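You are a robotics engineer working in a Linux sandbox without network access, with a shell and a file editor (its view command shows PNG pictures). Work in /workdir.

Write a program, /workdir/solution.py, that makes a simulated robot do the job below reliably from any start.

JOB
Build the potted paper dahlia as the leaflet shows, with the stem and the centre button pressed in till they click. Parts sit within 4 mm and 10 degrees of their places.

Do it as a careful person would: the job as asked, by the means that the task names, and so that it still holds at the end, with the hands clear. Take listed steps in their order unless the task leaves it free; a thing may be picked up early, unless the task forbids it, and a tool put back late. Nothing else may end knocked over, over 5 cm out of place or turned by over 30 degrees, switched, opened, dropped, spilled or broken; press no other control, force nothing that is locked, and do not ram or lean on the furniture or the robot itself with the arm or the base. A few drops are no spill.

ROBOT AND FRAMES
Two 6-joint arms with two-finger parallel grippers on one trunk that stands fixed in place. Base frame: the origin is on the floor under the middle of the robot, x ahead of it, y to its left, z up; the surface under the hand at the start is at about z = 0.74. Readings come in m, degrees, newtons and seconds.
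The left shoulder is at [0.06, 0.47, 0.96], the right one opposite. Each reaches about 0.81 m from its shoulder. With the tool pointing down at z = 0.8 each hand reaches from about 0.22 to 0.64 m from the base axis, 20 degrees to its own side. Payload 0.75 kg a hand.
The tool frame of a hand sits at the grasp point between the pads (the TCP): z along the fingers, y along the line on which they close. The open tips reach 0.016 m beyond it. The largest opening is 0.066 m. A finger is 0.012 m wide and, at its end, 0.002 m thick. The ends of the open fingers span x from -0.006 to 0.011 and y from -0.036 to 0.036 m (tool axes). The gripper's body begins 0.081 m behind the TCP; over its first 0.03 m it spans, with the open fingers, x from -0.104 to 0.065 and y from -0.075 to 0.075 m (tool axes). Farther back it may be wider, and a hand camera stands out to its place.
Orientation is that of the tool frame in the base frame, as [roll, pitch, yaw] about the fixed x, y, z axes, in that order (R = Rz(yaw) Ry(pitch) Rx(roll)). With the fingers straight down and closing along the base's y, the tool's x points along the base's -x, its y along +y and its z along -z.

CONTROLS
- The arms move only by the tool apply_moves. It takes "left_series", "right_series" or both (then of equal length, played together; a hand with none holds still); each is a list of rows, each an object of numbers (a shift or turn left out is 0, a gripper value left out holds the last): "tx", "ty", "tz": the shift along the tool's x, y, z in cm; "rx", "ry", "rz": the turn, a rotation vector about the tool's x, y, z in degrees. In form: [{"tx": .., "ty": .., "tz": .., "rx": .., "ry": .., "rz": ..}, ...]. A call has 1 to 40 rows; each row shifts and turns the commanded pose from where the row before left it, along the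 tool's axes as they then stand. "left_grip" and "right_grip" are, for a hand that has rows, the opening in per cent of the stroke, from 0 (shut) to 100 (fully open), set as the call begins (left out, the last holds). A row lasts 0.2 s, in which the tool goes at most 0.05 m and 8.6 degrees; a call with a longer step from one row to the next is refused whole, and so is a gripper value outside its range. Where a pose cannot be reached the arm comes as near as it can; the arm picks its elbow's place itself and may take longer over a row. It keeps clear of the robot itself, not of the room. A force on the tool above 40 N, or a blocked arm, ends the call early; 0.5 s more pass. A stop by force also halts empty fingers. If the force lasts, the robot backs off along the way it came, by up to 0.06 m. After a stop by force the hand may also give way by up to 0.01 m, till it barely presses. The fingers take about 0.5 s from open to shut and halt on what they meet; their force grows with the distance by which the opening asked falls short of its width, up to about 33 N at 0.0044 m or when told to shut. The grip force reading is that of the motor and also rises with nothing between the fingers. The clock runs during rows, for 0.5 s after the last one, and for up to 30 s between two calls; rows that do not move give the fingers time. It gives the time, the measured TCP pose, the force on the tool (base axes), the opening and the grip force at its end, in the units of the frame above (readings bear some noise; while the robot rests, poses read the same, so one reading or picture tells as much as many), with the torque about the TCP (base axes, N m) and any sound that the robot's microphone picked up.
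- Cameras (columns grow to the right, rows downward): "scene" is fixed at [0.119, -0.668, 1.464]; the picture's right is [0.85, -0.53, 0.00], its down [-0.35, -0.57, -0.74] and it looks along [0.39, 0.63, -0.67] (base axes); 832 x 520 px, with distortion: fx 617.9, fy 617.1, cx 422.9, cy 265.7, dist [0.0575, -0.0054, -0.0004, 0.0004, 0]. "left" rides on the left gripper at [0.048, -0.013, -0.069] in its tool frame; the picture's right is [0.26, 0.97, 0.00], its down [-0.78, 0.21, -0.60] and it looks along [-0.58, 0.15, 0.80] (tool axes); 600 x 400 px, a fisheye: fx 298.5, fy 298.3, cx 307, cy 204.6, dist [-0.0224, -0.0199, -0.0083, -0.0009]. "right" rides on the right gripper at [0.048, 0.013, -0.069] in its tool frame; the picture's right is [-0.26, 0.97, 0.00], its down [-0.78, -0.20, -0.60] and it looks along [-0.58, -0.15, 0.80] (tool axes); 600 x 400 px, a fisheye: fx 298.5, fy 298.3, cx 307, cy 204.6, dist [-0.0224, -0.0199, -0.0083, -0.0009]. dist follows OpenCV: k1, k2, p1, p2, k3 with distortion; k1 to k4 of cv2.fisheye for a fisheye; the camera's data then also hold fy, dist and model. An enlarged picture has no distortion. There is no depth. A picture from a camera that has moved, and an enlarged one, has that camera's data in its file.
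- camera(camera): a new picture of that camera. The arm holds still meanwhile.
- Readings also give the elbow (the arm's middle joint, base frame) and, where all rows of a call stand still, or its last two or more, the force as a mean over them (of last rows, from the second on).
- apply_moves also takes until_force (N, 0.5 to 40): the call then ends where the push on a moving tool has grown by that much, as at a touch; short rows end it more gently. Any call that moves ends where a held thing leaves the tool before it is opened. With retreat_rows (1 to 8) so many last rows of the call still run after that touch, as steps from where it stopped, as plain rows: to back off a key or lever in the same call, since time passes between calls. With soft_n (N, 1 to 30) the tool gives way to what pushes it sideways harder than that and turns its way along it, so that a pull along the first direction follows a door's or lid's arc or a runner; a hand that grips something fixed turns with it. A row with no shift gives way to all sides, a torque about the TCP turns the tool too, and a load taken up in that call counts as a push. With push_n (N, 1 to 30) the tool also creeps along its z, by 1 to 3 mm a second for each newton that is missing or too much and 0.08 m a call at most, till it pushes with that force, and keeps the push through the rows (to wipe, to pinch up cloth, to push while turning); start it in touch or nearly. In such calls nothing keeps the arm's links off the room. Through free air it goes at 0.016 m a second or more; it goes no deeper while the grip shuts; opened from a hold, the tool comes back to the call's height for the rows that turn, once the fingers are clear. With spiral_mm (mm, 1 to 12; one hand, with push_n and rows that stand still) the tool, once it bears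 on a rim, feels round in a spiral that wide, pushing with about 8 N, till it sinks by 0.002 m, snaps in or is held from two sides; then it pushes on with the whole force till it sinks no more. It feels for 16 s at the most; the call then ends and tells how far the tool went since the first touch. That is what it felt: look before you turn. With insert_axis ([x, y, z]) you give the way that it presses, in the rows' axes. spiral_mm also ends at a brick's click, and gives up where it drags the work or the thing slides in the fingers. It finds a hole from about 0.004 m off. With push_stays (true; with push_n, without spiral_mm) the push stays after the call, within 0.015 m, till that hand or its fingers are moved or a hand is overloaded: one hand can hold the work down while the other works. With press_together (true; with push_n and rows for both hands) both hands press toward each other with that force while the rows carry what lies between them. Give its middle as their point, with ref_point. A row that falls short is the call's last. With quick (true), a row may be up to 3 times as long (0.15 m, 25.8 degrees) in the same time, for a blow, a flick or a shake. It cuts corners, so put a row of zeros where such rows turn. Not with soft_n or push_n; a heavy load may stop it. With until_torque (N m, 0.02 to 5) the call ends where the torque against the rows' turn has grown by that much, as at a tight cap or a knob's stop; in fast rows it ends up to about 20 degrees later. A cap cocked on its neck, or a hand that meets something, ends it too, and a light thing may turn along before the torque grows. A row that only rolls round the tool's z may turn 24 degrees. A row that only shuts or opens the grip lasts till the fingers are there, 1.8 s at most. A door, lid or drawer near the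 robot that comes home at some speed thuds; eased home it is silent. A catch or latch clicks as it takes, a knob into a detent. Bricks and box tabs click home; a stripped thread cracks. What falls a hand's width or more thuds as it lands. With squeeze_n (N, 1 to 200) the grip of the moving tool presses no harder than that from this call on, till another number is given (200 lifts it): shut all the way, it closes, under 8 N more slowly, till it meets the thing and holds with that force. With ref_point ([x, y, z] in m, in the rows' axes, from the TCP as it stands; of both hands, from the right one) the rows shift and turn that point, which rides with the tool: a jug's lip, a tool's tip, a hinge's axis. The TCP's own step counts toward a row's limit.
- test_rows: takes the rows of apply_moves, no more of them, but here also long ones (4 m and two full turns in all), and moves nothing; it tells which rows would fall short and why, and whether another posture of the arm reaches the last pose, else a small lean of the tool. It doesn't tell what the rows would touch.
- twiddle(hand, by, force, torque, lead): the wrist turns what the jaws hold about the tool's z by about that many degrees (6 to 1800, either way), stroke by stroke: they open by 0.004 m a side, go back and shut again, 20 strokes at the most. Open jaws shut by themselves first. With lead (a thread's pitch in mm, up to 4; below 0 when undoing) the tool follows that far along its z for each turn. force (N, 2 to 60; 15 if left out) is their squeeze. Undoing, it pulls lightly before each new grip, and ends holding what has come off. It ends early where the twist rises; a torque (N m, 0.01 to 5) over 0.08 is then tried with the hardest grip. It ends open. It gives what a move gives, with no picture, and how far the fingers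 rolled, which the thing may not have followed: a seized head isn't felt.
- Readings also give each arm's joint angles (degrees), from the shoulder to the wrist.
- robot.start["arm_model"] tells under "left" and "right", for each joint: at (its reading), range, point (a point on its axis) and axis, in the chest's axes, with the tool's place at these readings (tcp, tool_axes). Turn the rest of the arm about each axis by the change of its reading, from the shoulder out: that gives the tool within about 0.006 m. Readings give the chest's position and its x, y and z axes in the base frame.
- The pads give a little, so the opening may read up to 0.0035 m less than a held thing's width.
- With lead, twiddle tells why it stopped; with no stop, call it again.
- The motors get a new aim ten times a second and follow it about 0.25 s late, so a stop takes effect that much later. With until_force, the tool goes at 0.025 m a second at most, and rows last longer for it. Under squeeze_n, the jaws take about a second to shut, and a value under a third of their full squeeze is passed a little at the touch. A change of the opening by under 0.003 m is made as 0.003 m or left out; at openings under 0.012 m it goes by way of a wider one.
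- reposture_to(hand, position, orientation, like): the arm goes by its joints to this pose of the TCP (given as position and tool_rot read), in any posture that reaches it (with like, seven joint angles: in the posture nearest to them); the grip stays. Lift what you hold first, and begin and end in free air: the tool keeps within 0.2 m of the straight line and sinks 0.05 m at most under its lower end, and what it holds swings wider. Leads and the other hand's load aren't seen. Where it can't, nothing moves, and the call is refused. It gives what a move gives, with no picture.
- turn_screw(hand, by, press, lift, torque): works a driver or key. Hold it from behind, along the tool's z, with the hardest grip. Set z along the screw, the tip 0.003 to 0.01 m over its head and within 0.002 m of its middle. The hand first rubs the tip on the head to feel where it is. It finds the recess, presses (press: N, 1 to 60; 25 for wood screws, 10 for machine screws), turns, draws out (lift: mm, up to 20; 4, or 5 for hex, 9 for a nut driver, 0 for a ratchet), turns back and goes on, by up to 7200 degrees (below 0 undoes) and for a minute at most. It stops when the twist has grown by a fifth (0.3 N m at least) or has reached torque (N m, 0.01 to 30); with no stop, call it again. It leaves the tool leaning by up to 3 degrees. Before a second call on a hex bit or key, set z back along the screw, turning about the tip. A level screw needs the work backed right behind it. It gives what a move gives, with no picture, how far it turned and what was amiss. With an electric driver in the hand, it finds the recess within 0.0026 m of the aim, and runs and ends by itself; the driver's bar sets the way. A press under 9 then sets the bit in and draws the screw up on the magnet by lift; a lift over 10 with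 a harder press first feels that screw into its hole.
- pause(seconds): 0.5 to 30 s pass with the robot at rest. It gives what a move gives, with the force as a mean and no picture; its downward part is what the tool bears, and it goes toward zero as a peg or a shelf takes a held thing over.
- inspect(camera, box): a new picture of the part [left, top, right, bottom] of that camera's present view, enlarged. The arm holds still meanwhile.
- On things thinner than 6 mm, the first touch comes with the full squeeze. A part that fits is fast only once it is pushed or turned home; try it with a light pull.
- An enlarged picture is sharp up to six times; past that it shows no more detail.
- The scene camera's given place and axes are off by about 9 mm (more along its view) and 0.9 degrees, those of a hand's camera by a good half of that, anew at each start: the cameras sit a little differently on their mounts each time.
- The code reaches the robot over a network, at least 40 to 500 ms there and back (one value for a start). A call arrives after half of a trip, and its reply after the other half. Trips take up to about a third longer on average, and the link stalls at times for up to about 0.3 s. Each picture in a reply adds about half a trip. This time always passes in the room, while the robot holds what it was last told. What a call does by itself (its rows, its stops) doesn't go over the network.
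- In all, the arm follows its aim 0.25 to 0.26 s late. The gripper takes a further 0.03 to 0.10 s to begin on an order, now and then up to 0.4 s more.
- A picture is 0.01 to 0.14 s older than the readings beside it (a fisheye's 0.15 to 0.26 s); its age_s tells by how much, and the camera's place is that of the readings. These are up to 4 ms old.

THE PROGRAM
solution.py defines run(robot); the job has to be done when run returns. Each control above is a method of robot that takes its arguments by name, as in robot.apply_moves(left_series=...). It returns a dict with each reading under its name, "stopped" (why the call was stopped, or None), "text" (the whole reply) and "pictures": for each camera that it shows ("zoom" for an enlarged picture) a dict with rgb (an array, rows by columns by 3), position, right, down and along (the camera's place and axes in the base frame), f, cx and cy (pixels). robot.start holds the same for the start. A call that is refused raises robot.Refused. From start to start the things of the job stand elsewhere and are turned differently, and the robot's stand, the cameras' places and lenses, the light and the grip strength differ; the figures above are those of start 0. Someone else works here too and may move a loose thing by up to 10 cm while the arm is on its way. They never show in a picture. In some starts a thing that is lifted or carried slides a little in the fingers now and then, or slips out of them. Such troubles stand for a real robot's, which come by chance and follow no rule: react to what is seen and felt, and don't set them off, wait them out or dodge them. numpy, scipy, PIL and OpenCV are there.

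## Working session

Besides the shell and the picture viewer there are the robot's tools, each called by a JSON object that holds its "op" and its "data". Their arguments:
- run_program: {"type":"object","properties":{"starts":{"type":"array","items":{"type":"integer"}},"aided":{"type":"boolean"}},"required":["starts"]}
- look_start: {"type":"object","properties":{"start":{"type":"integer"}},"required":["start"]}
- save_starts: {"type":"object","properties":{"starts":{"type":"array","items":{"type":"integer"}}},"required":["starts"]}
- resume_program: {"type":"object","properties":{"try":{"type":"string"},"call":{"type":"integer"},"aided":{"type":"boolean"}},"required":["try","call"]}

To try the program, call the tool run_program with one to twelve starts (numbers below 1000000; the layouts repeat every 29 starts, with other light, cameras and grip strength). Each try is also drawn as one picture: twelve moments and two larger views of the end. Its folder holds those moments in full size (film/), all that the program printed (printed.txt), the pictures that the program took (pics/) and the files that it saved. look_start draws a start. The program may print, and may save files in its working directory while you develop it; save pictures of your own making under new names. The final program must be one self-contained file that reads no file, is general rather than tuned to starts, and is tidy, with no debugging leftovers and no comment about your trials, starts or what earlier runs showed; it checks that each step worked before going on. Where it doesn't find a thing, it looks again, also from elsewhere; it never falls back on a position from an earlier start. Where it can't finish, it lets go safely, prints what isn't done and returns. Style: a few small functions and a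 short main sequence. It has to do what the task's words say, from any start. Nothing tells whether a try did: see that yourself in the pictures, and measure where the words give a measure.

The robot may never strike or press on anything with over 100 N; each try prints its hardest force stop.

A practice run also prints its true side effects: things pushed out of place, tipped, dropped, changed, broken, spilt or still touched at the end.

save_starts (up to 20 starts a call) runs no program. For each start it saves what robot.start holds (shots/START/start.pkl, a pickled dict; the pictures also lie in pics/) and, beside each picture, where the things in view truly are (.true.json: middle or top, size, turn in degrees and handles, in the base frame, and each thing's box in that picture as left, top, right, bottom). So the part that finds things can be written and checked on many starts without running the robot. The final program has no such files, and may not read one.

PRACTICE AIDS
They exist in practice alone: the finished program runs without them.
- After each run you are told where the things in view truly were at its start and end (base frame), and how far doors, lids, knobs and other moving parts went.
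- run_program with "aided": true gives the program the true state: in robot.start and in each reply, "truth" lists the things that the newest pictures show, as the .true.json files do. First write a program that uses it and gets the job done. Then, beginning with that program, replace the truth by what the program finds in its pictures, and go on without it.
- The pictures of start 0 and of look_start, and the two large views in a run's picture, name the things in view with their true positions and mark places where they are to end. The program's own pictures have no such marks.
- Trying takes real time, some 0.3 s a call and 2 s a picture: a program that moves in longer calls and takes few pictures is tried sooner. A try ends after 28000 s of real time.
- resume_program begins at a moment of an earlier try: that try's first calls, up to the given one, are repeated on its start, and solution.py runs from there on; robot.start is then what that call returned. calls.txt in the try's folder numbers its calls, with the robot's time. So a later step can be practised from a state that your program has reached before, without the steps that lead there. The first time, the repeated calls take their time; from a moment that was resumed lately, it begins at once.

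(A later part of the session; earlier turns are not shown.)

```bash
cd /workdir && cat src/30_find.py src/35_fine.py src/37_fallen.py; cat dev/build.sh dev/dbg.py dev/e19.py dev/e22.py dev/rec.sh dev/show.sh
```

```text
# ---------------------------------------------------------------- finding things on the table

Sighting = namedtuple("Sighting", "name position turn view whole")
Thing = namedtuple("Thing", "name position turn votes lean", defaults=(0, LEVEL))
PLAN_STEP = 0.001


def colour_masks(tone):
    """Where each colour of the kit is, from tones relative to the table's."""
    red, yellow, light = tone[..., 0], tone[..., 1], tone[..., 2]
    warm, rich = red - 0.8 * yellow, red + yellow
    return {
        "wood": (abs(warm) < 0.1) & (rich > -0.22) & (rich < 0.6) & (light > -1.0),
        "green": (red < -0.15) & (yellow > -0.1) & (warm < -0.2) & (light > -2.8),
        "yellow": (red > -0.15) & (yellow > 0.45) & (light > -1.1),
        "pink": (red > 0.15) & (yellow < -0.17) & (warm > 0.33),
        "coral": (warm > 0.15) & (yellow > -0.25) & (light > -1.0),
        "brown": (warm > 0.08) & (rich > 0.04) & (light < -0.2),
        "grey": (warm > 0.02) & (warm < 0.3) & (rich < 0.08) & (light < -0.35) & (light > -1.6),
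        "white": (rich < -0.2) & (light > -0.25),
    }


def outlines(mask, seam):
    """The outer outlines of a mask's blobs, after closing its seams."""
    mask = cv2.morphologyEx(mask.astype(np.uint8), cv2.MORPH_CLOSE, cv2.getStructuringElement(cv2.MORPH_ELLIPSE, (seam, seam)))
    return [c for c in cv2.findContours(mask, cv2.RETR_LIST, cv2.CHAIN_APPROX_NONE)[0] if cv2.contourArea(c, True) < -80]


def surroundings(outline, mask):
    """The share of a band round an outline that lies in the mask."""
    left, top, width, height = cv2.boundingRect(outline)
    if min(left, top) < 8 or max(left + width, top + height) > len(mask) - 8:
        return 0.0
    band = np.zeros((height + 16, width + 16), np.uint8)
    for thickness, value in ((13, 1), (7, 0), (-1, 0)):
        cv2.drawContours(band, [outline], 0, value, thickness, offset=(8 - left, 8 - top))
    return mask[top - 8:top + height + 8, left - 8:left + width + 8][band > 0].mean()


def coloured_things(view, grid, masks):
    """Parts that stand out by their colour, told apart by their size."""
    for colour in masks.keys() & {part.colour for part in PARTS.values()}:
        for outline in outlines(masks[colour], 7 if colour == "green" else 3):
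            moments = cv2.moments(outline)
            spot = grid[0, 0] + np.array([moments["m10"], moments["m01"], 0]) / moments["m00"] * PLAN_STEP
            width, length = np.sort(cv2.minAreaRect(outline)[1]) * PLAN_STEP
            slant = apart(spot, view.eye) / (view.eye[2] - spot[2])
            fits = []
            for name, part in PARTS.items():
                scale = (view.eye[2] - TABLE - part.rim) / (view.eye[2] - spot[2])
                stretch = 1.5 * part.rim * slant if part.length < 0.06 else 0.0
                misfit = max(abs(length * scale - part.length - stretch) / (0.1 * part.length + 0.005),
                             abs(width * scale - part.width) / (0.1 * part.width + 0.005))
                if part.colour == colour and misfit < 1 and moments["m00"] * PLAN_STEP ** 2 > 0.45 * length * width:
                    fits.append((misfit, name, view.eye + (spot - view.eye) * scale))
            if fits and slant < 1.3:
                _, name, position = min(fits)
                clear = surroundings(outline, ~masks["white"] if name == "pot" else masks["wood"])
                axis = 0.5 * bearing((moments["mu20"] - moments["mu02"], 2 * moments["mu11"]))
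                if clear > 0.7:
                    yield Sighting(name, position, axis, view, clear > 0.93)


def pale_rings(view, grid, tone, masks):
    """The peach and cream rings are nearly the table's colour, so they are found by their bright hubs."""
    radius = apart(plan_grid(np.zeros(3), 0.046, PLAN_STEP), 0)
    bore, hub, foot = (((radius >= low) & (radius < high)).astype(np.float32) for low, high in ((0, 0.003), (0.005, 0.0075), (0.009, 0.012)))
    light, half = np.ascontiguousarray(tone[..., 2]), len(radius) // 2
    bore, hub, foot = (cv2.filter2D(light, -1, band[half - 12:half + 13, half - 12:half + 13] / band.sum()) for band in (bore, hub, foot))
    score = np.minimum(0.5 * (hub - bore), hub - foot + 0.02)
    peaks = (score > 0.05) & (score == cv2.dilate(score, np.ones((21, 21)))) & (hub > -0.5)
    for row, column in np.argwhere(peaks[half:-half, half:-half]):
        window = np.s_[row:row + len(radius), column:column + len(radius)]
        petals, table = (radius > 0.012) & (radius < 0.019), (radius > 0.038) & (radius < 0.046) & masks["wood"][window]
        foreign = (masks["green"] | masks["yellow"])[window][radius < 0.019].any() or np.percentile(light[window][petals], 10) < -1.0
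        if table.sum() > 1500 and not foreign:
            red, yellow, _ = np.median(tone[window][petals], axis=0) - np.median(tone[window][table], axis=0)
            warm, rich = red - 0.8 * yellow, red + yellow
            name = "peach ring" if 0.045 < warm < 0.19 and rich > -0.05 else "cream ring" if abs(warm) < 0.04 and rich < -0.03 else None
            if name:
                yield Sighting(name, grid[row + half, column + half], 0.0, view, False)


def sightings(view):
    """The parts that a picture shows on the table."""
    grid = plan_grid(np.r_[view.eye[:2], TABLE + 0.01], min(0.45, 1.5 * (view.eye[2] - TABLE)), PLAN_STEP)
    tone = view.tone_at(grid)
    masks = colour_masks(tone)
    return [*coloured_things(view, grid, masks), *pale_rings(view, grid, tone, masks)]


def gather(seen):
    """The things that sightings agree on, best seen first; their positions are the middles of their tops."""
    seen, things = sorted(seen, key=lambda s: not s.whole), []
    while seen:
        groups = [[s for s in seen if s.name == seed.name and apart(s.position, seed.position) < 0.011] for seed in seen]
        group = max(groups, key=lambda g: sum(1 + s.whole for s in g))
        best = [s for s in group if s.whole == group[0].whole]
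        part, top = PARTS[group[0].name], np.r_[np.median([s.position[:2] for s in best], axis=0), TABLE + PARTS[group[0].name].height]
        turns = np.array([petal_turn(s.view, np.r_[s.position[:2], top[2]], part) if part.tips > 2 else s.turn for s in best])
        mean_turn = np.degrees(np.angle(np.exp(1j * np.radians(part.tips * turns)).sum())) / max(part.tips, 1)
        things.append(Thing(group[0].name, top, mean_turn, sum(1 + s.whole for s in group)))
        seen = [s for s in seen if apart(s.position, top) > 0.5 * part.width + 0.006]
    return things


def votes_for(colour, views, grid):
    """How many of the views show that colour at each point of the grid."""
    return sum(colour_masks(view.tone_at(grid, 0.3))[colour].astype(np.float32) for view in views)


def table_outline(views):
    """The outline of the table's free top."""
    grid = plan_grid(np.array([0.45, 0.05, TABLE]), 0.5, 0.004)
    seeing = sum(view.sample(grid).any(axis=-1).astype(int) for view in views)
    outline = max(outlines(votes_for("wood", views, grid) >= np.maximum(0.5 * seeing, 2), 3), key=cv2.contourArea)
    return grid[outline[..., 1], outline[..., 0], :2].astype(np.float32)


def find_upright_stem(views, middle, reach, heights):
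    """Points of the stem at these heights, where views from different places all show green; None if there is none."""
    grid = plan_grid(np.r_[middle[:2], 0], reach, 0.002)
    votes = np.array([votes_for("green", views, grid + height * UP) for height in heights])
    score = cv2.GaussianBlur(np.min([cv2.dilate(v, np.ones((3, 3))) for v in votes], axis=0), (0, 0), 1.5)
    near = apart(grid, grid.reshape(-1, 3)[score.argmax()]) < 0.011
    weights = [np.maximum(v[near] - 0.6 * v[near].max(), 0) for v in votes]
    if score.max() < 1.7:
        return None
    return np.array([w @ grid[near] / w.sum() + height * UP for w, height in zip(weights, heights)])


def leaflet_columns(views):
    """The leaning leaflet as upright columns (x, y, radius, top), from the line where wood turns to white."""
    grid = plan_grid(np.array([0.65, 0.05, TABLE]), 0.42, 0.006)
    white, wood = votes_for("white", views, grid), votes_for("wood", views, grid)
    slope = np.stack(np.gradient((white - wood) / (white + wood + 1))[::-1], -1).reshape(-1, 2)
    points, edges = grid.reshape(-1, 3), []
    for angle in range(-48, 49, 3):
        rise = np.maximum(slope @ heading(angle)[:2], 0) ** 2
        lines = (points @ heading(angle) / 0.01 + 100).astype(int)
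        on = lines == np.bincount(lines, rise).argmax()
        edges.append((rise[on].sum(), angle, rise[on] @ points[on] / (rise[on].sum() + 1e-9)))
    _, angle, middle = max(edges)
    return np.array([[*(middle + (back + 0.012) * heading(angle) + along * heading(angle + 90))[:2], 0.014, TABLE + 1.73 * (back + 0.012)]
                     for back in np.arange(0, 0.15, 0.02) for along in np.arange(-0.24, 0.25, 0.02)])


# ---------------------------------------------------------------- close looks

def edge_field(view, grid, signed=False):
    """Edges as complex numbers, faint and strong ones nearly alike: the way that green darkens, or else the doubled angle across them."""
    logs = cv2.GaussianBlur(np.log(view.sample(grid) + 8.0), (0, 0), 1.5 if signed else 1.2)
    slope = cv2.Sobel(logs, -1, 1, 0, scale=1 / 8) + 1j * cv2.Sobel(logs, -1, 0, 1, scale=1 / 8)
    if signed:
        strength = abs(slope[..., 1]) + 1e-9
        return -slope[..., 1] / strength * np.minimum(np.log1p(strength / 0.01), 1.5)
    field = (slope ** 2).sum(axis=-1)
    strength = np.sqrt(abs(field)) + 1e-9
    return field / strength ** 2 * np.log1p(strength / 0.015)


def circle_scores(field, grid, radii, order=2):
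    """How well concentric circles show in a field of edges round each inner point of its grid, and those points."""
    step = np.linalg.norm(grid[0, 1] - grid[0, 0])
    offsets = plan_grid(np.zeros(3), max(radii) + 4 * step, step)
    ring = sum(np.exp(-0.5 * ((apart(offsets, 0) - radius) / (1.3 * step)) ** 2) / radius for radius in radii)
    kernel = ring / ring.sum() * np.exp(1j * order * np.arctan2(offsets[..., 1], offsets[..., 0]))
    score = sum(cv2.matchTemplate(part(field).astype(np.float32), part(kernel).astype(np.float32), cv2.TM_CCORR) for part in (np.real, np.imag))
    inner = slice(len(offsets) // 2, -(len(offsets) // 2))
    return score, grid[inner, inner]


def best_of(scores, points):
    return points.reshape(-1, 3)[scores.argmax()], scores.max()


def find_circles(view, middle, reach, radii, through=(), bright=False, lean=LEVEL):
    """The centre of concentric circles near a point, in its plane, and how well they show.
    With through, only what is seen through bore openings at these points counts; with bright, only a bright disc."""
    step = 0.0001 if reach + max(radii) < 0.026 else 0.0002
    grid = plan_grid(middle, reach + max(radii) + 5 * step, step, lean)
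    field = edge_field(view, grid, bright)
    for opening in through:
        field *= apart(view.eye + (grid - view.eye) * (opening - view.eye)[2] / (middle - view.eye)[2], opening) < BORE - 0.0004
    return best_of(*circle_scores(field, grid, radii, 1 if bright else 2))


def hub_circles(part):
    return (part.hub,) if part is PARTS["button"] else (BORE, BORE_MOUTH, part.hub)


def find_hub(view, part, guess, reach, depth, lean=LEVEL):
    """The middle of a hub's top, whose distance is told by its apparent size, and how well it shows."""
    rises = np.arange(-depth, depth + 1e-6, 0.001)
    fits = [find_circles(view, guess + (view.eye - guess) * rise / (view.eye - guess)[2], reach, hub_circles(part), lean=lean) for rise in rises]
    scores = np.array([score for _, score in fits])
    weights = np.maximum(scores - 0.93 * scores.max(), 1e-9)
    return weights @ np.array([middle for middle, _ in fits]) / weights.sum(), scores.max()


def petal_turn(view, top, part, facing=0.0, spread=180.0):
    """The bearing of a petal's tip, from the slant of the petals' flanks within a spread of bearings."""
    bearings = facing + np.arange(-spread, spread, 1.0)
    radii = np.linspace(0.37, 0.53, 20)[:, None, None] * (part.length + 0.003)
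    points = top + (part.rim - part.height) * UP + radii * heading(bearings)
    warm = view.tone_at(points) @ (1, -0.8, 0)
    own = np.median(warm[0])
    near = cv2.dilate(cv2.erode((abs(warm - own) < 0.07 + 0.1 * abs(own)).astype(np.uint8), np.ones((3, 3))), np.ones((5, 7)))
    slant = (edge_field(view, points).imag * near)[2:].sum(axis=0)
    return np.degrees(np.angle(-1j * slant @ np.exp(1j * np.radians(part.tips * bearings)))) / part.tips


def leaf_turn(view, top, part, guess):
    """The bearing of a pair of leaves near a guess, at which their flanks have green inside and none outside."""
    shares, bearings = np.linspace(0.3, 0.49, 20), guess + np.arange(-90, 270, 0.5)
    points = top + (part.rim - part.height) * UP + shares[:, None, None] * part.length * heading(bearings)
    green = cv2.GaussianBlur(colour_masks(view.tone_at(points))["green"].astype(np.float32), (15, 1), 3)
    flanks = np.round(240 * (0.512 - shares)).astype(int)
    score = sum(np.roll(rise, flank) - np.roll(rise, -flank) for rise, flank in zip(np.gradient(green, axis=1), flanks))
    return bearings[120 + (score[120:240] + score[480:600]).argmax()]


def turned_by(view, top, part, guess):
    """How far a part below the hand is turned from a guess."""
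    found = leaf_turn(view, top, part, guess) if part.tips == 2 else petal_turn(view, top, part, bearing(view.hand[:3, 2]), 60)
    return wrap(found - guess, 360 / part.tips)


def trace_stem(view, low, high, reach):
    """The ends of a stretch of the stem, sought beside a line, with its apparent width and how well it shows."""
    step, along = 0.0001, np.linspace(0, 1, 60)[:, None]
    across = unit(np.cross(high - low, low - view.eye))
    offsets = np.arange(-reach - 0.006, reach + 0.006, step)
    tone = tones(cv2.GaussianBlur(view.sample((low + along * (high - low))[:, None] + offsets[:, None] * across), (0, 0), 1.0))
    columns, leans = np.arange(len(offsets)), np.arange(-80, 81)
    sheared = np.clip(columns + np.round(leans[:, None, None] * (along - 0.5)).astype(int), 0, len(offsets) - 1)
    green, slope = (image[np.arange(len(along))[:, None], sheared].mean(axis=1)
                    for image in (np.clip(-tone[..., 0] / 0.15, 0, 1), np.clip(np.gradient(tone[..., 2], axis=1), -0.25, 0.25)))
    band = cv2.blur(green, (71, 1)) - cv2.blur(green, (121, 1))
    lean, column = np.unravel_index(band.argmax(), band.shape)
    edges = []
    for side in (-1, 1):
        near = (abs(columns - column - side * STEM_RADIUS / step) < 9) * (abs(leans - leans[lean]) < 12)[:, None]
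        row, edge = np.unravel_index((side * slope * near).argmax(), near.shape)
        edges.append(offsets[edge] + np.array([-0.5, 0.5]) * leans[row] * step)
    return np.array([low, high]) + np.mean(edges, axis=0)[:, None] * across, np.mean(edges[1] - edges[0]), band.max() / 0.41


# ---------------------------------------------------------------- parts that have fallen

LEANS = np.array([(x, y, 0) for x, y in product(range(-40, 41, 8), repeat=2) if np.hypot(x, y) < 45])


def looking_down(views, point):
    return [view for view in views if apart(point, view.eye) < 1.1 * (view.eye - point)[2] and view.sample(point[None, None]).any()]


def round_things(views, middle, reach, heights):
    """Points at which the views agree on something round like a hub, best first."""
    peaks, found = [], []
    for height in heights:
        grid = plan_grid(np.r_[middle[:2], height], reach, PLAN_STEP)
        sees = [(apart(grid, view.eye) < 0.9 * (view.eye[2] - height)) & view.sample(grid).any(axis=-1) for view in views]
        field = sum(mask * edge_field(view, grid) for view, mask in zip(views, sees) if mask.any()) / np.maximum(sum(sees), 3)
        scores, points = circle_scores(field + 0j, grid, np.arange(0.004, 0.0101, 0.001))
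        best = (scores > 0.85) & (scores == cv2.dilate(scores, np.ones((15, 15))))
        peaks.extend(zip(scores[best], points[best]))
    for _, point in sorted(peaks, key=lambda peak: -peak[0]):
        if all(np.linalg.norm((point - other) * (1, 1, 0.4)) > 0.012 for other in found):
            found.append(point)
    return found


def tone_misfit(views, top, name):
    """How unlike that part's hub the colour round a point is."""
    ring = top + (PARTS[name].hub + BORE_MOUTH) / 2 * heading(np.arange(0, 360, 15.0))[None]
    tones_seen = [view.tone_at(ring, 0.3)[0] for view in looking_down(views, top)]
    return np.linalg.norm((np.median(np.vstack(tones_seen), axis=0) - TONES[name]) * (1, 1, 0.25)) if tones_seen else np.inf


def agreed_circles(views, middle, radii, lean):
    grid = plan_grid(middle, max(radii) + 0.005, 0.0004, lean)
    return best_of(*circle_scores(sum(edge_field(view, grid) for view in views) / len(views), grid, radii))


def leaning(views, name, guess):
    """A part whose hub is near a point, with its lean; None if no such hub shows."""
    part, views = PARTS[name], looking_down(views, guess)
    radii = (part.hub,) if name == "button" else (BORE_MOUTH - 0.0003, part.hub)
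    fits = [max((agreed_circles(views, guess + rise * UP, radii, turn(lean)) for rise in (-0.003, -0.001, 0.001, 0.003)), key=lambda fit: fit[1])
            for lean in LEANS]
    tops, scores = map(np.array, zip(*fits))
    weights = np.maximum(scores - 0.95 * scores.max(), 1e-9)
    top, lean = weights @ tops / weights.sum(), turn(weights @ LEANS / weights.sum())
    shows = [agreed_circles(views, top, (radius,), lean)[1] for radius in radii]
    dbg('leaning', name, top * 1000, turn_of(lean), scores.max(), *shows, len(views))
    if shows[0] < 1.0 or shows[-1] < 0.6:
        return None
    thing = Thing(name, top, turn_in(views, part, top, lean), 0, lean)
    return thing if askew(thing) else thing._replace(lean=LEVEL)


def turn_in(views, part, top, lean):
    """The rough bearing of a tip."""
    if part.tips > 2:
        return petal_turn(min(views, key=lambda view: apart(view.eye, top)), top, part)
    bearings = np.arange(0, 360, 4.0)
    green = votes_for("green", views, top + np.array([0.2, 0.3, 0.4])[:, None, None] * part.length * heading(bearings) @ lean.T)
    return 0.5 * bearing(green.sum(axis=0) @ heading(2 * bearings))


def toppled(views, thing):
    """A sleeve as it lies on its side, with one of its ends for its top; None if it stands."""
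    part, views = PARTS[thing.name], looking_down(views, thing.position)
    grid = plan_grid(np.r_[thing.position[:2], TABLE + part.hub], 0.02, 0.0005)
    votes = votes_for(part.colour, views, grid)
    blobs = cv2.connectedComponents((votes >= 0.65 * votes.max()).astype(np.uint8))[1]
    inside = grid[blobs == blobs[blobs > 0][apart(grid[blobs > 0], thing.position).argmin()]]
    spreads, axes = np.linalg.eigh(np.cov(inside[:, :2].T))
    dbg('side', inside.mean(axis=0) * 1000, np.sqrt(12 * spreads) * 1000, bearing(axes[:, 1]), len(views))
    if np.sqrt(12 * spreads[1]) < 0.85 * part.height:
        return None
    lean = turn(90 * heading(bearing(axes[:, 1]) + 90))
    return thing._replace(position=inside.mean(axis=0) + lean[:, 2] * part.height / 2, lean=lean)


def lying(thing):
    return thing.lean[2, 2] < 0.5


def middle_of(thing):
    return thing.position - thing.lean[:, 2] * PARTS[thing.name].height / 2


def both_ends(thing):
    """A lying sleeve with either end for its top."""
    return [thing, thing._replace(position=2 * middle_of(thing) - thing.position, lean=thing.lean.T)]


def askew(thing):
    """Whether a part rests on something else or has fallen over."""
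    return thing.lean[2, 2] < np.cos(np.radians(13)) or thing.position[2] > TABLE + PARTS[thing.name].height + 0.0045
#!/bin/bash
# usage: dev/build.sh [extra files...]  -> solution.py
cd /workdir; cat src/*.py "$@" > solution.py; python -m py_compile solution.py


import pickle, os, time
from PIL import Image
np.set_printoptions(precision=2, suppress=True, linewidth=200)
COUNT = [0]
def dbg(*o):
    with open('out.txt', 'a') as f: print('%.0f' % Arm.reply['time'], *[('%.4g' % x if isinstance(x, (float, np.floating)) else x) for x in o], file=f)
def dbg_step(arm, pose):
    with open('steps.txt', 'a') as f: print('%.1f' % arm.reply['time'], arm.hand[0], '%.1f' % (pose[2, 3] * 1000), arm.miss(pose) * 1000, turn_of(arm.pose[:3,:3] @ pose[:3,:3].T), arm.reading('ft_force'), arm.reading('finger_gap'), file=f)
def dbg_reply(arm):
    if arm.reply['stopped'] or arm.reply.get('heard'): dbg('REPLY', arm.reply['stopped'], arm.reply.get('heard'))
def dbg_view(label, view, quiet=False, **extra):
    COUNT[0] += 1; name = '%03d_%s' % (COUNT[0], label); os.makedirs('v', exist_ok=True)
    Image.fromarray(view.rgb).save('v/' + name + '.png', compress_level=1)
    pickle.dump(({k: v for k, v in view.__dict__.items() if k != 'rgb'}, extra), open('v/' + name + '.pkl', 'wb'))
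    if not quiet: dbg(name, *[x for k, v in extra.items() if k not in ('ends', 'top', 'foot', 'guess', 'hole', 'found') for x in (k, v)])
def dbg_views(label, views):
    for v in views: dbg_view(label, v, True)
def dbg_state(bench, label):
    d = {k: v for k, v in bench.__dict__.items() if k not in ('arms', 'views')}; d['loose'] = [tuple(t) for t in d['loose']]
    arms = [{k: v for k, v in a.__dict__.items() if k != 'robot'} for a in bench.arms]
    pickle.dump((d, arms, Arm.reply['time']), open('state_%s.pkl' % label, 'wb'))


TRUTH = [None]
NAME={'weighted clay pot':'pot','felt soil disc':'felt disc','stem sleeve':'sleeve','large leaf pair':'large leaves','small leaf pair':'small leaves','star calyx':'calyx','crimson petal ring':'crimson ring','dark pink petal ring':'dark pink ring','rose pink petal ring':'rose pink ring','coral petal ring':'coral ring','peach petal ring':'peach ring','cream petal ring':'cream ring','stamen ring':'stamen ring','flower stem':'stem'}
class Proxy:
    def __init__(self, robot): self._r = robot
    def __getattr__(self, k):
        f = getattr(self._r, k)
        if k in ('start', 'Refused'): return f
        def g(*a, **kw):
            r = f(*a, **kw)
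            if k in ('camera', 'inspect'): TRUTH[0] = r.get('truth')
            return r
        return g
def true_near(point):
    t = TRUTH[0]
    if not t or point is None: return ''
    t = t['things'] if isinstance(t, dict) else t
    t = [x for x in t if NAME.get(x['name']) not in ('pot', 'stem', None)]
    if not t: return ''
    x = min(t, key=lambda x: np.linalg.norm(np.array(x['centre']) + (0, 0, 0.004) - point))
    return 'TRUE %s %s yaw %s tilt %s' % (NAME[x['name']].split()[0], np.round(np.array(x['centre']) * 1000).astype(int), x.get('yaw'), x.get('tilt'))
_dbg_view = dbg_view
def dbg_view(label, view, quiet=False, **extra):
    if TRUTH[0] and not quiet:
        if label in ('hover', 'hold', 'petals', 'seated', 'in'): extra['T'] = true_near(extra.get('top'))
        os.makedirs('v', exist_ok=True); pickle.dump(TRUTH[0], open('v/%03d.truth' % (COUNT[0] + 1), 'wb'))
    _dbg_view(label, view, quiet, **extra)
_run = run
def run(robot): _run(Proxy(robot))
MISHAPS = 4

# inject drops during the swing toward the stem
MISHAPS = 9
RNG = [None]; DROPS = {}
_swing = Arm.swing
BENCH = [None]
_init = Bench.__init__
def init(self, robot):
    _init(self, robot); BENCH[0] = self
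    RNG[0] = np.random.default_rng(int(abs(robot.start['left_position'][0]) * 1e4))
    for layer in [RNG[0].choice([1, 3, 5]), *RNG[0].choice([2, 4, 6, 7, 8, 9, 10, 11, 12, 13], 3, replace=False)]: DROPS[int(layer)] = RNG[0].uniform(0.3, 0.9)
    dbg('DROPS', DROPS)
Bench.__init__ = init
def swing(self, pose):
    b = BENCH[0]
    if b is not None and self.origin is not None and b.offered and len(b.built) in DROPS:
        share = DROPS.pop(len(b.built)); aims = list(self.path(self.reach(pose) - SAG, 0.02)); n = max(1, int(share * len(aims)) - 1)
        self.play(aims[:n]); self.origin = None
        dbg('INJECT', b.handled, self.pose[:3, 3] * 1000, 'from pot %.0f' % (apart(self.pose[:3, 3], b.pot) * 1000))
        self.play(aims[n:n + 2] + [aims[min(n + 1, len(aims) - 1)]], **{f'{self.hand}_grip': 45.0})
        raise Mishap('of an injected drop')
    _swing(self, pose)
Arm.swing = swing
#!/bin/bash
# usage: dev/rec.sh DIR [max] -> recovery-related lines
grep -E 'INJECT|MISHAP|leaning|=== relocate| parts lost .*\(|REPLY [^N]' $1/out.txt | sed 's/array//g; s/  */ /g; s/\. / /g; s/\.,/,/g' | awk '{k=$0; sub(/^[0-9]+ /,"",k); if (substr(k,1,22)!=p1 && substr(k,1,22)!=p2 && substr(k,1,22)!=p3) print; p3=p2; p2=p1; p1=substr(k,1,22)}' | cut -c1-140 | head -${2:-30}
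#!/bin/bash
# usage: dev/show.sh DIR  -> lines around mishaps
grep -v '^   ' $1/out.txt | sed 's/shows/s/; s/through/thr/; s/  */ /g' | cut -c1-150 | grep -B${2:-3} -E 'MISHAP|stopped' | head -${3:-24}
```

```bash
cd /workdir && ls runs | tail -12; grep -v '^   ' runs/032_start11/out.txt | awk '$1>900' | cut -c1-170 | head -30; ls runs/032_start11; tail -22 runs/032_start11/calls.txt | cut -c1-400
```

```text
028_start8
029_start1
029_start3
029_start7
029_start9
030_start7
031_start7
032_start1
032_start11
032_start13
032_start15
032_start7
936 gripped 0.0198 [-0.29  0.46  0.57]
1010 MISHAP it found no way there; nothing moved
1010 MISHAP it found no way there; nothing moved
1010 MISHAP it found no way there; nothing moved
1010 MISHAP it found no way there; nothing moved
1010 MISHAP it found no way there; nothing moved
1010 MISHAP it found no way there; nothing moved
1010 MISHAP it found no way there; nothing moved
1010 MISHAP it found no way there; nothing moved
1010 MISHAP it found no way there; nothing moved
1010 MISHAP it found no way there; nothing moved
calls.txt
film
film.png
out.txt
pics
printed.txt
solution.py
state_1.pkl
state_2.pkl
state_3.pkl
state_4.pkl
state_5.pkl
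state_planted.pkl
state_surveyed.pkl
steps.txt
v
719 971.6 s apply_moves
720 973.0 s apply_moves
721 974.5 s apply_moves
722 976.1 s apply_moves
723 977.8 s apply_moves
724 979.0 s apply_moves
725 987.1 s apply_moves
726 988.1 s reposture_to
727 988.3 s camera
728 990.4 s apply_moves
729 991.3 s reposture_to
730 991.6 s camera
731 993.8 s apply_moves
732 994.8 s reposture_to
733 995.0 s camera
734 997.3 s apply_moves
735 998.2 s reposture_to
736 998.5 s camera
737 1006.6 s apply_moves
738 1007.5 s reposture_to
739 1007.7 s camera
740 1010.0 s apply_moves
```

```bash
cd /workdir && grep -v '^   ' runs/032_start11/out.txt | awk '$1>780 && $1<1000' | cut -c1-170 | head -30; tail -14 runs/032_start11/steps.txt; cat dev/resume.py; ls dev
```

```text
781 gripped 0.0129 [ 0.01 -0.5   0.35]
785 054_hold shows 2.376 through 1.789 moved [ 0.91 -0.28  0.15] at [ 9.39  0.12 -9.38] T TRUE sleeve [429  -8 785] yaw 164.0 tilt 1
793 turn -27.59 -27.59 0
794 INJECT sleeve [ 446.94    6.64 1026.94] from pot 88
795 REPLY None thud
795 MISHAP of an injected drop
890 survey [0.45 0.1  0.79] [0.56 0.11 0.74] 
890 side [504.84  23.75 747.  ] [13.27 19.79] -160 17
890 parts lost [] built 5 [('sleeve', array([495.44,  20.33, 747.  ]), array([ 30.73, -84.59,   0.  ]))]
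890 === relocate sleeve right 89.06 30 12.74 [ 0.31 -0.02  0.76] 107.7 30
936 gripped 0.0198 [-0.29  0.46  0.57]
960.6 r 754.0 [-0.98 -0.09 -0.7 ] [ 0.63 -0.55  0.34] [-1.2, -0.4, 2.2] 0.0198
961.5 r 750.9 [-0.9  -0.08 -0.89] [ 0.63 -0.55  0.34] [-0.2, -0.1, 1.6] 0.0198
962.5 r 748.8 [-1.74 -0.92 -1.42] [ 0.48 -0.41  0.35] [-1.1, -1.3, 2.1] 0.0198
963.4 r 747.1 [-1.47 -0.73 -1.32] [ 0.43 -0.25  0.25] [-1.8, -3.0, 3.6] 0.0198
964.4 r 745.4 [-1.35 -0.02 -0.12] [ 0.46 -0.33  0.2 ] [-3.8, -2.8, 4.8] 0.0198
965.3 r 744.6 [-1.32  0.2   0.51] [ 0.49 -0.41  0.15] [-2.5, -2.6, 4.9] 0.0198
968.6 r 749.1 [-2.85 -3.35 -5.24] [-0.46  0.12  0.35] [3.1, 3.7, -3.4] 0.0257
969.5 r 755.1 [-1.69 -2.82 -4.14] [-0.35  0.06  0.09] [2.0, 1.2, -3.1] 0.0257
970.5 r 765.1 [-1.18 -2.77 -2.88] [-0.43 -0.07  0.02] [1.5, 2.5, -3.7] 0.0257
971.6 r 785.1 [-2.61 -3.3  -3.95] [-0.61  0.4   0.09] [0.7, -0.1, -3.5] 0.0257
973.0 r 825.1 [-1.08 -1.93 -3.17] [-0.69  0.43  0.05] [-0.5, 0.7, -3.5] 0.0257
974.5 r 885.1 [ 0.41 -1.05 -2.02] [-0.75  0.35 -0.2 ] [-0.1, 0.9, -2.3] 0.0257
976.1 r 945.1 [ 0.92 -0.14 -2.34] [-0.83  0.38 -0.03] [0.6, 0.2, -2.2] 0.0257
977.8 r 1025.0 [ 1.54 -0.31 -1.59] [-0.89  0.42 -0.35] [0.3, 1.3, -3.0] 0.0257


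def restore(path):
    def init(self, robot):
        d, arms, _ = pickle.load(open(path, 'rb'))
        class R: start = FIRST
        self.__dict__.update(d); self.loose = [Thing(*t) for t in d['loose']]; self.views = [None]; self.arms = []
        for a in arms:
            arm = Arm.__new__(Arm); arm.__dict__.update(a); arm.robot = robot; self.arms.append(arm)
        Arm.reply = robot.start; robot.start['pictures'] = FIRST['pictures']
        survey = self.survey
        def first(): self.survey = survey
        self.survey = first
    Bench.__init__ = init
build.sh
cache_3317_1219.pkl
cache_3646_2037.pkl
cal010.pkl
camlib.py
colstat.py
common.py
data.py
dbg.py
e10.py
e11.py
e12.py
e13.py
e14.py
e15.py
e16.py
e17.py
e18.py
e19.py
e2.py
e20.py
e21.py
e22.py
e23.py
e3.py
e4.py
e5.py
e6.py
e7.py
e8.py
e9.py
ed.py
end.py
fitmodel.py
gridview.py
kin.py
leafrect.py
lib.py
mksol.sh
obs.pkl
pnp.py
rec.sh
resume.py
save.py
show.sh
t1.py
t10.py
t11.py
t12.py
t13.py
t14.py
t15.py
t16.py
t17.py
t18.py
t19.py
t2.py
t20.py
t21.py
t22.py
t23.py
t24.py
t25.py
t26.py
t27.py
t28.py
t29.py
t3.py
t30.py
t31.py
t32.py
t33.py
t34.py
t35.py
t36.py
t37.py
t4.py
t5.py
t6.py
t7.py
t8.py
t9.py
v1.py
```

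```bash
cd /workdir && cat dev/t33.py dev/end.py; for d in runs/026_start* runs/029_start* runs/032_start*; do echo == $d; grep -E 'release|seated|turned|=== thread' $d/out.txt | grep -A4 -E 'thread (small|calyx)' | sed 's/shows/s/; s/  */ /g' | cut -c1-140 | head -12; done
```

```text
import sys,re,glob,numpy as np
miss=[]
for d in sys.argv[1:]:
    row=[];last=None
    for l in open(d+'/out.txt'):
        m=re.search(r'_(in|seated) .*TRUE (\w+) .* yaw (\S+)',l)
        if m and m[1]=='in': last=(m[2],float(m[3]))
        if m and m[1]=='seated' and last and last[0]==m[2]:
            off=float(re.search(r' off (\S+)',l)[1]); row.append('%s %+.0f(%+.0f)'%(m[2][:3],(float(m[3])-last[1]+180)%360-180,off)); last=None
        m=re.search(r'^(\d+) gripped \S+ \[(.*)\]',l)
        if m: miss.append((d[5:],int(m[1]),*map(float,m[2].split())))
    print(d[5:],' '.join(row))
a=np.array([m[2:] for m in miss]); r=np.hypot(a[:,0],a[:,1]); print(len(a),'lateral pct',np.percentile(r,[50,75,90,97]).round(1),'z',np.percentile(a[:,2],[3,25,50,75,97]).round(1))
print([m for m,x in zip(miss,r) if x>2.6])
# final turns from the last truth dumps: usage dev/end.py "large small calyx crimson dark rose coral peach cream"
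import sys
v=[float(x) if x!='-' else None for x in sys.argv[1].split()]
print([None if x is None else round((x-v[0]-t+p/2)%p-p/2) for x,t,p in zip(v[1:],(90,0,0,15,0,18,0,22.5),(180,36,30,30,36,36,45,45))])
== runs/026_start1
522 === thread small leaves right -27.47 30 42.89 30 0.35 0.4209
599 release True 0.0217 [-0.28 0.28 -0.31]
607 058_seated name small leaves turn 149 off 0.00159 T TRUE small [457 22 859] yaw -31.0 tilt 0
607 === thread sleeve left -108.5 30 -76.87 30 0.645 0.0125
677 release True 0 [-0.65 -0.11 0.31]
684 === thread calyx left -118.3 30 -58.85 30 0.35 0.2125
748 release True -0.3551 [-0.73 -0.2 -0.1 ]
756 072_seated name calyx turn 59 off 1.044 T TRUE calyx [455 24 891] yaw 133.0 tilt 0
756 === thread crimson ring left -96.68 30 -73.86 30 0.4315 0.025
822 release True -0.4607 [-0.75 -0.18 0.37]
== runs/026_start3
694 === thread small leaves left -45.94 30 -20.77 30 0.2656 0.025
774 release True -0.02181 [ 0.34 -0.4 -0.11]
783 061_seated name small leaves turn 94.03 off 0.3782 T TRUE small [433 72 859] yaw -86.0 tilt 0
783 === thread sleeve left -100.2 30 -75.79 30 0.6225 0.0125
865 release True 0 [-0.21 -0.19 0.1 ]
873 === thread calyx left -115.3 30 -60.78 30 0.425 0.175
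946 release True -0.477 [-0.38 -0.44 1.03]
955 075_seated name calyx turn 4.028 off -8.609 T TRUE calyx [433 71 891] yaw -147.0 tilt 0
955 === thread crimson ring left -81.02 30 -75.75 30 0.475 0.0125
1088 === thread crimson ring left -82.82 30 -81.73 30 0.3827 0.0875
== runs/026_start5
637 === thread small leaves right -21.58 30 40.72 30 0.3623 0.4409
722 release True 0.1937 [0.02 0.06 0.54]
732 057_seated name small leaves turn 150.1 off 0.6676 T TRUE small [341 105 859] yaw -29.0 tilt 0
732 === thread sleeve right 7.991 30 52.74 30 0.146 0.3491
810 release True 0 [0.51 0.33 0.92]
818 === thread calyx left -99.56 30 -75.34 30 1.253 0.0625
901 release True -0.05349 [0.23 0.58 0.8 ]
911 071_seated name calyx turn 60.11 off -1.152 T TRUE calyx [340 105 891] yaw -155.0 tilt 0
911 === thread crimson ring left -88.61 30 -81.23 30 0.5119 0.0125
987 release True -0.06118 [-0.23 -0.08 -0.61]
== runs/026_start7
814 === thread small leaves left -21.92 30 43.27 30 0.2565 0.725
918 release True 0.1044 [-0.15 0.32 0.77]
929 058_seated name small leaves turn 157 off 2.67 T TRUE small [393 153 859] yaw -23.0 tilt 0
929 === thread sleeve left 34.13 30 -13.63 30 1.456 0.0125
1026 release True 0 [0.61 0.11 0.64]
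1036 === thread calyx left -71.17 30 -71.75 30 0.5699 0.0125
1160 release True 0.1998 [-0.08 0.46 1.21]
1172 074_seated name calyx turn 67.03 off 9.186 T TRUE calyx [392 151 891] yaw -107.0 tilt 0
1172 === thread crimson ring left -67.67 30 -62.8 30 0.425 0.1
1267 release True 0.09375 [ 0.06 -0.51 -0.01]
== runs/029_start1
559 === thread small leaves right -18.48 30 42.95 30 0.2375 0.4112
631 release True 0.06308 [-0.09 0.32 -0.15]
638 === thread sleeve left -108.6 30 -76.88 30 0.7349 0.0125
764 === thread sleeve left -78.87 30 -76.88 30 1.112 0.0125
845 release True 0 [-0.65 -0.52 -0.5 ]
852 === thread calyx left -118.4 30 -67.9 30 0.35 0.1
974 === thread calyx left -6.793 30 -9.897 30 0.2558 0.125
1122 === thread calyx left -8.351 30 -24.91 30 0.2375 0.0625
1416 === thread calyx left -6.772 30 -9.912 30 0.2539 0.125
1564 === thread calyx left -6.829 30 -12.9 30 0.2553 0.0875
1712 === thread calyx left -8.284 30 -24.89 30 0.2375 0.0625
1861 === thread calyx left -4.837 30 -18.89 30 1.05 0.0125
== runs/029_start3
691 === thread small leaves left -51.96 30 -2.77 30 0.2643 0.2
821 === thread small leaves right -3.676 30 47.19 30 0.35 0.8845
926 release True -1.956 [-0.05 0.83 5.12]
933 === thread sleeve left -100.2 30 -75.73 30 0.7163 0.0125
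1077 === thread sleeve left 3.664 30 -17.76 30 0.8777 0.0125
1162 release True 0 [-0.31 -0.38 0.04]
1169 === thread calyx left -115.3 30 -69.8 30 0.425 0.0625
1250 release True -0.253 [-0.12 -0.15 -0.07]
1258 === thread crimson ring left -77.85 30 -78.78 30 0.4752 0.05
1580 === thread crimson ring left -94.38 30 -69.73 30 0.425 0.0625
1696 release True -0.5562 [-0.95 -0.48 0.32]
== runs/029_start7
== runs/029_start9
1531 === thread small leaves right -36.94 30 13.24 30 0.3125 0.0875
1626 release True 0.1273 [0.21 0.45 0.04]
1635 === thread sleeve right 106.6 30 77.34 30 0.9374 0.0125
1977 === thread sleeve right 72.45 30 77.39 30 0.2375 0.0125
2080 release True 0 [-0.75 0.55 0.14]
2089 === thread calyx left -98.28 30 -63.06 30 0.2402 0.3064
2188 release True 0.08761 [ 0.5 0.81 -0.41]
2198 === thread crimson ring left -97.2 30 -63.19 30 0.35 0.2323
2284 release True 0.08127 [0.59 0.15 0.62]
2293 === thread dark pink ring right 49.88 30 71.52 30 0.0875 0.0625
== runs/032_start1
639 === thread small leaves right -30.43 30 42.82 30 0.3875 0.4545
719 release True 0.1418 [-0.35 0.31 0.88]
726 === thread sleeve left -108.6 30 -76.83 30 0.7364 0.0125
737 055_seated name small leaves turn 150.5 off -0.5 T TRUE small [458 22 859] yaw -30.0 tilt 0
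862 === thread sleeve left -78.88 30 -76.81 30 1.112 0.0125
--
958 === thread calyx left -118.4 30 -58.78 30 0.35 0.2125
1086 === thread calyx left 1.44 30 -21.78 30 0.5348 0.025
1171 release True 0.04659 [-0.78 -0.69 -0.45]
1178 === thread crimson ring left -96.74 30 -73.79 30 0.438 0.025
1190 111_seated name calyx turn 60.5 off 16.37 T TRUE calyx [458 24 891] yaw 108.0 tilt 0
1221 turned (np.float64(-15.791751638828138), 55) 0.0162 [-0.11 -2.07 -1.17]
== runs/032_start11
645 === thread small leaves left -47.98 40 -17.8 40 1.141 0.8652
729 release True 0.6909 [1.02 0.16 0.54]
738 === thread sleeve left 12.51 30 -14.78 30 1.383 0.0125
743 052_seated name small leaves turn 116.5 off -2 T TRUE small [454 99 859] yaw -65.0 tilt 0
== runs/032_start13
1020 === thread small leaves right 88.05 40 72.63 40 1.367 1.328
1176 === thread small leaves left -22.72 30 -35.49 30 0.7713 0.25
1292 release True 0.2464 [ 0.81 -0.52 -0.25]
1300 === thread sleeve right 34.39 40 44.65 40 2.545 1.172
1314 103_seated name small leaves turn 255 off 0.5 T TRUE small [477 74 859] yaw -105.0 tilt 0
1395 release True 0 [ 0.2 -0.33 -0.07]
1404 === thread calyx left -62.45 30 -66.57 30 0.125 0.0625
1500 release True -0.1512 [ 0.14 -0.21 -1.29]
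1508 === thread crimson ring left -85.89 30 -72.5 30 0.5038 0.0125
1514 115_seated name calyx turn 165 off 5.029 T TRUE calyx [476 73 891] yaw -121.0 tilt 0
1541 turned (np.float64(-72.49523623354725), 55) 0.0164 [-0.26 0.86 -0.77]
== runs/032_start15
989 === thread small leaves left -104.6 30 -76.85 30 0.3482 0.0875
1075 release True -0.4155 [-0.62 0.07 -0.48]
1082 === thread sleeve left -110.3 30 -70.9 30 1.051 0.0125
1088 085_seated name small leaves turn 161 off -1 T TRUE small [492 77 859] yaw -20.0 tilt 0
1159 release True 0 [ 0.41 -0.28 -0.22]
1166 === thread calyx left -106.5 30 -70.9 30 0.3928 0.0125
1469 === thread calyx left -103.6 30 -70.84 30 0.3875 0.0125
1640 === thread calyx left -100.6 30 -73.82 30 0.3828 0.05
1752 release True -0.4462 [-0.1 -0.48 -0.37]
1759 === thread crimson ring left 36.94 30 -12.92 30 0.4737 0.0125
1772 160_seated name calyx turn 71 off -4.619 T TRUE calyx [491 73 891] yaw -146.0 tilt 180
2087 === thread crimson ring left 29.03 30 -9.868 30 0.5375 0.05
== runs/032_start7
1359 === thread small leaves left -21.9 30 40.28 30 0.2949 0.6875
1654 === thread small leaves left -49.81 26 -83.73 26 2.047 0.4292
1785 release True -0.06677 [ 0.37 0.42 -0.5 ]
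```

```bash
cd /workdir && python dev/t33.py runs/026_start* runs/029_start* runs/032_start* | cut -c1-260; cat dev/t35.py; python dev/t35.py runs/026_start* runs/029_start* runs/032_start* | cut -c1-220
```

```text
026_start1 lar +0(-1) sma +0(+0) cal +1(+1) cri -1(+0) dar +0(+7) ros +0(-2)
026_start3 lar -26(-26) sma +0(+0) cal -8(-9) cri -1(-1)
026_start5 lar +0(+0) sma +0(+1) cal +0(-1) cri +0(-2) dar +0(+4) ros +0(-5) cor +0(-0) pea +0(-0) cre +2(+0)
026_start7 lar +7(+7) sma +0(+3) cal +5(+9) cri -4(-5)
029_start1 lar -9(-10)
029_start3 lar +0(+0) cri -1(-6) dar +1(+4) ros +0(-1) cor +0(-1) pea -3(-3) cre -1(+2)
029_start7 lar -8(-10)
029_start9 lar +1(+0) cri +0(+1) dar +0(-12) ros +1(+0) cor +2(+3) pea +1(-1) cre +1(+2)
032_start1 lar +0(+0) sma +0(-0) cal +16(+16) cri +1(+0)
032_start11 lar -1(-4) sma -2(-2)
032_start13 lar +1(+14) sma -1(+0) cal +1(+5) cri +0(-1) dar +1(+11) ros +7(+6) cor -2(+12) pea -1(-4) cre -2(+15)
032_start15 lar -2(-4) sma +0(-1) cal -1(-5) cri -1(+1) dar +0(-2) ros +0(+8) cor +1(-9) pea +3(+3) cre -1(-2)
032_start7 lar +16(+18)
186 lateral pct [1.3 2.3 3.1 3.7] z [-1.7 -0.6  0.3  1.   3.7]
[('026_start3', 371, 2.68, -1.12, 0.4), ('026_start3', 644, 3.01, -0.62, -0.66), ('026_start3', 1561, 1.44, 2.7, 1.79), ('026_start5', 679, 1.05, 2.47, 0.27), ('026_start5', 1234, 2.99, -0.73, 0.54), ('026_start7', 635, 1.99, -1.95, 1.08), ('026_start7', 862, 
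import sys,re; sys.path.insert(0,'/workdir/dev'); from data import *
from sol import *
R={}
def cases(kind):
  for f in sorted(glob.glob(f'runs/0[23][0-9]_start*/v/*_{kind}.pkl')):
    t=f[:-len(kind)-5]+'.truth'
    try: T=pickle.load(open(t,'rb'))
    except Exception: continue
    v,e=loadv(f); T=T['things'] if isinstance(T,dict) else T
    T=[x for x in T if NAME.get(x['name']) in PARTS and PARTS[NAME[x['name']]].tips]
    if 'name' in e: T=[x for x in T if NAME[x['name']]==e['name']]
    if not T: continue
    x=min(T,key=lambda x:np.linalg.norm(np.array(x['centre'])-e['top'])); yield f,v,e,NAME[x['name']],x
if __name__=='__main__':
  for kind in ('petals','seated'):
    R={}
    for f,v,e,n,x in cases(kind):
        p=PARTS[n]; m=e['turn']+turned_by(v,e['top'],p,e['turn']); R.setdefault(n,[]).append(round(wrap(m-x['yaw'],360/p.tips)))
    for n,r in R.items(): print(kind,n,r if len(r)<20 else ('n',len(r),'sd %.1f'%np.std(r),'big',[x for x in r if abs(x)>3]))
petals large leaves ('n', 23, 'sd 0.2', 'big', [])
petals small leaves [0, -1, 0, 0, 0, 0, 0, 0, -1, -1, -1, 0, 1, -1, 0, 1]
petals calyx [-2, -2, 1, 1, -1, -1, 0, -1, 0, -1, 0, 1, 1]
petals crimson ring ('n', 28, 'sd 0.7', 'big', [])
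petals dark pink ring ('n', 29, 'sd 0.5', 'big', [])
petals rose pink ring ('n', 22, 'sd 0.6', 'big', [])
petals coral ring ('n', 22, 'sd 0.6', 'big', [])
petals peach ring ('n', 21, 'sd 0.9', 'big', [])
petals cream ring [0, -3, 1, 0, 1, 1, 0, -1, -2, -1, -1, -1, -1, 1, 1]
seated large leaves [0, 0, 0, 0, 0, 0, 0, 0, 0, 0, 0, 0, 0, 0, 0, 0]
seated small leaves [0, 1, 0, 3, 0, 0, 0, 0, 0]
seated calyx ('n', 22, 'sd 2.6', 'big', [5, 4, -4, -4])
seated crimson ring [1, 0, -1, -1, 0, 0, 0, -1, -1, 1]
seated dark pink ring [1, 0, 1, -2, 0, 0, 0, 1, -1]
seated rose pink ring [0, -1, 0, -1, -1, 0, -1, 0, 0]
seated coral ring [-1, -1, 0, 1, -1, -1, 0]
seated peach ring [1, 0, 0, -2, -1, -1, 1]
seated cream ring [0, 1, 1, 1, 0, 0, 0, 3, 2, 2, 2, 0, 0]
```

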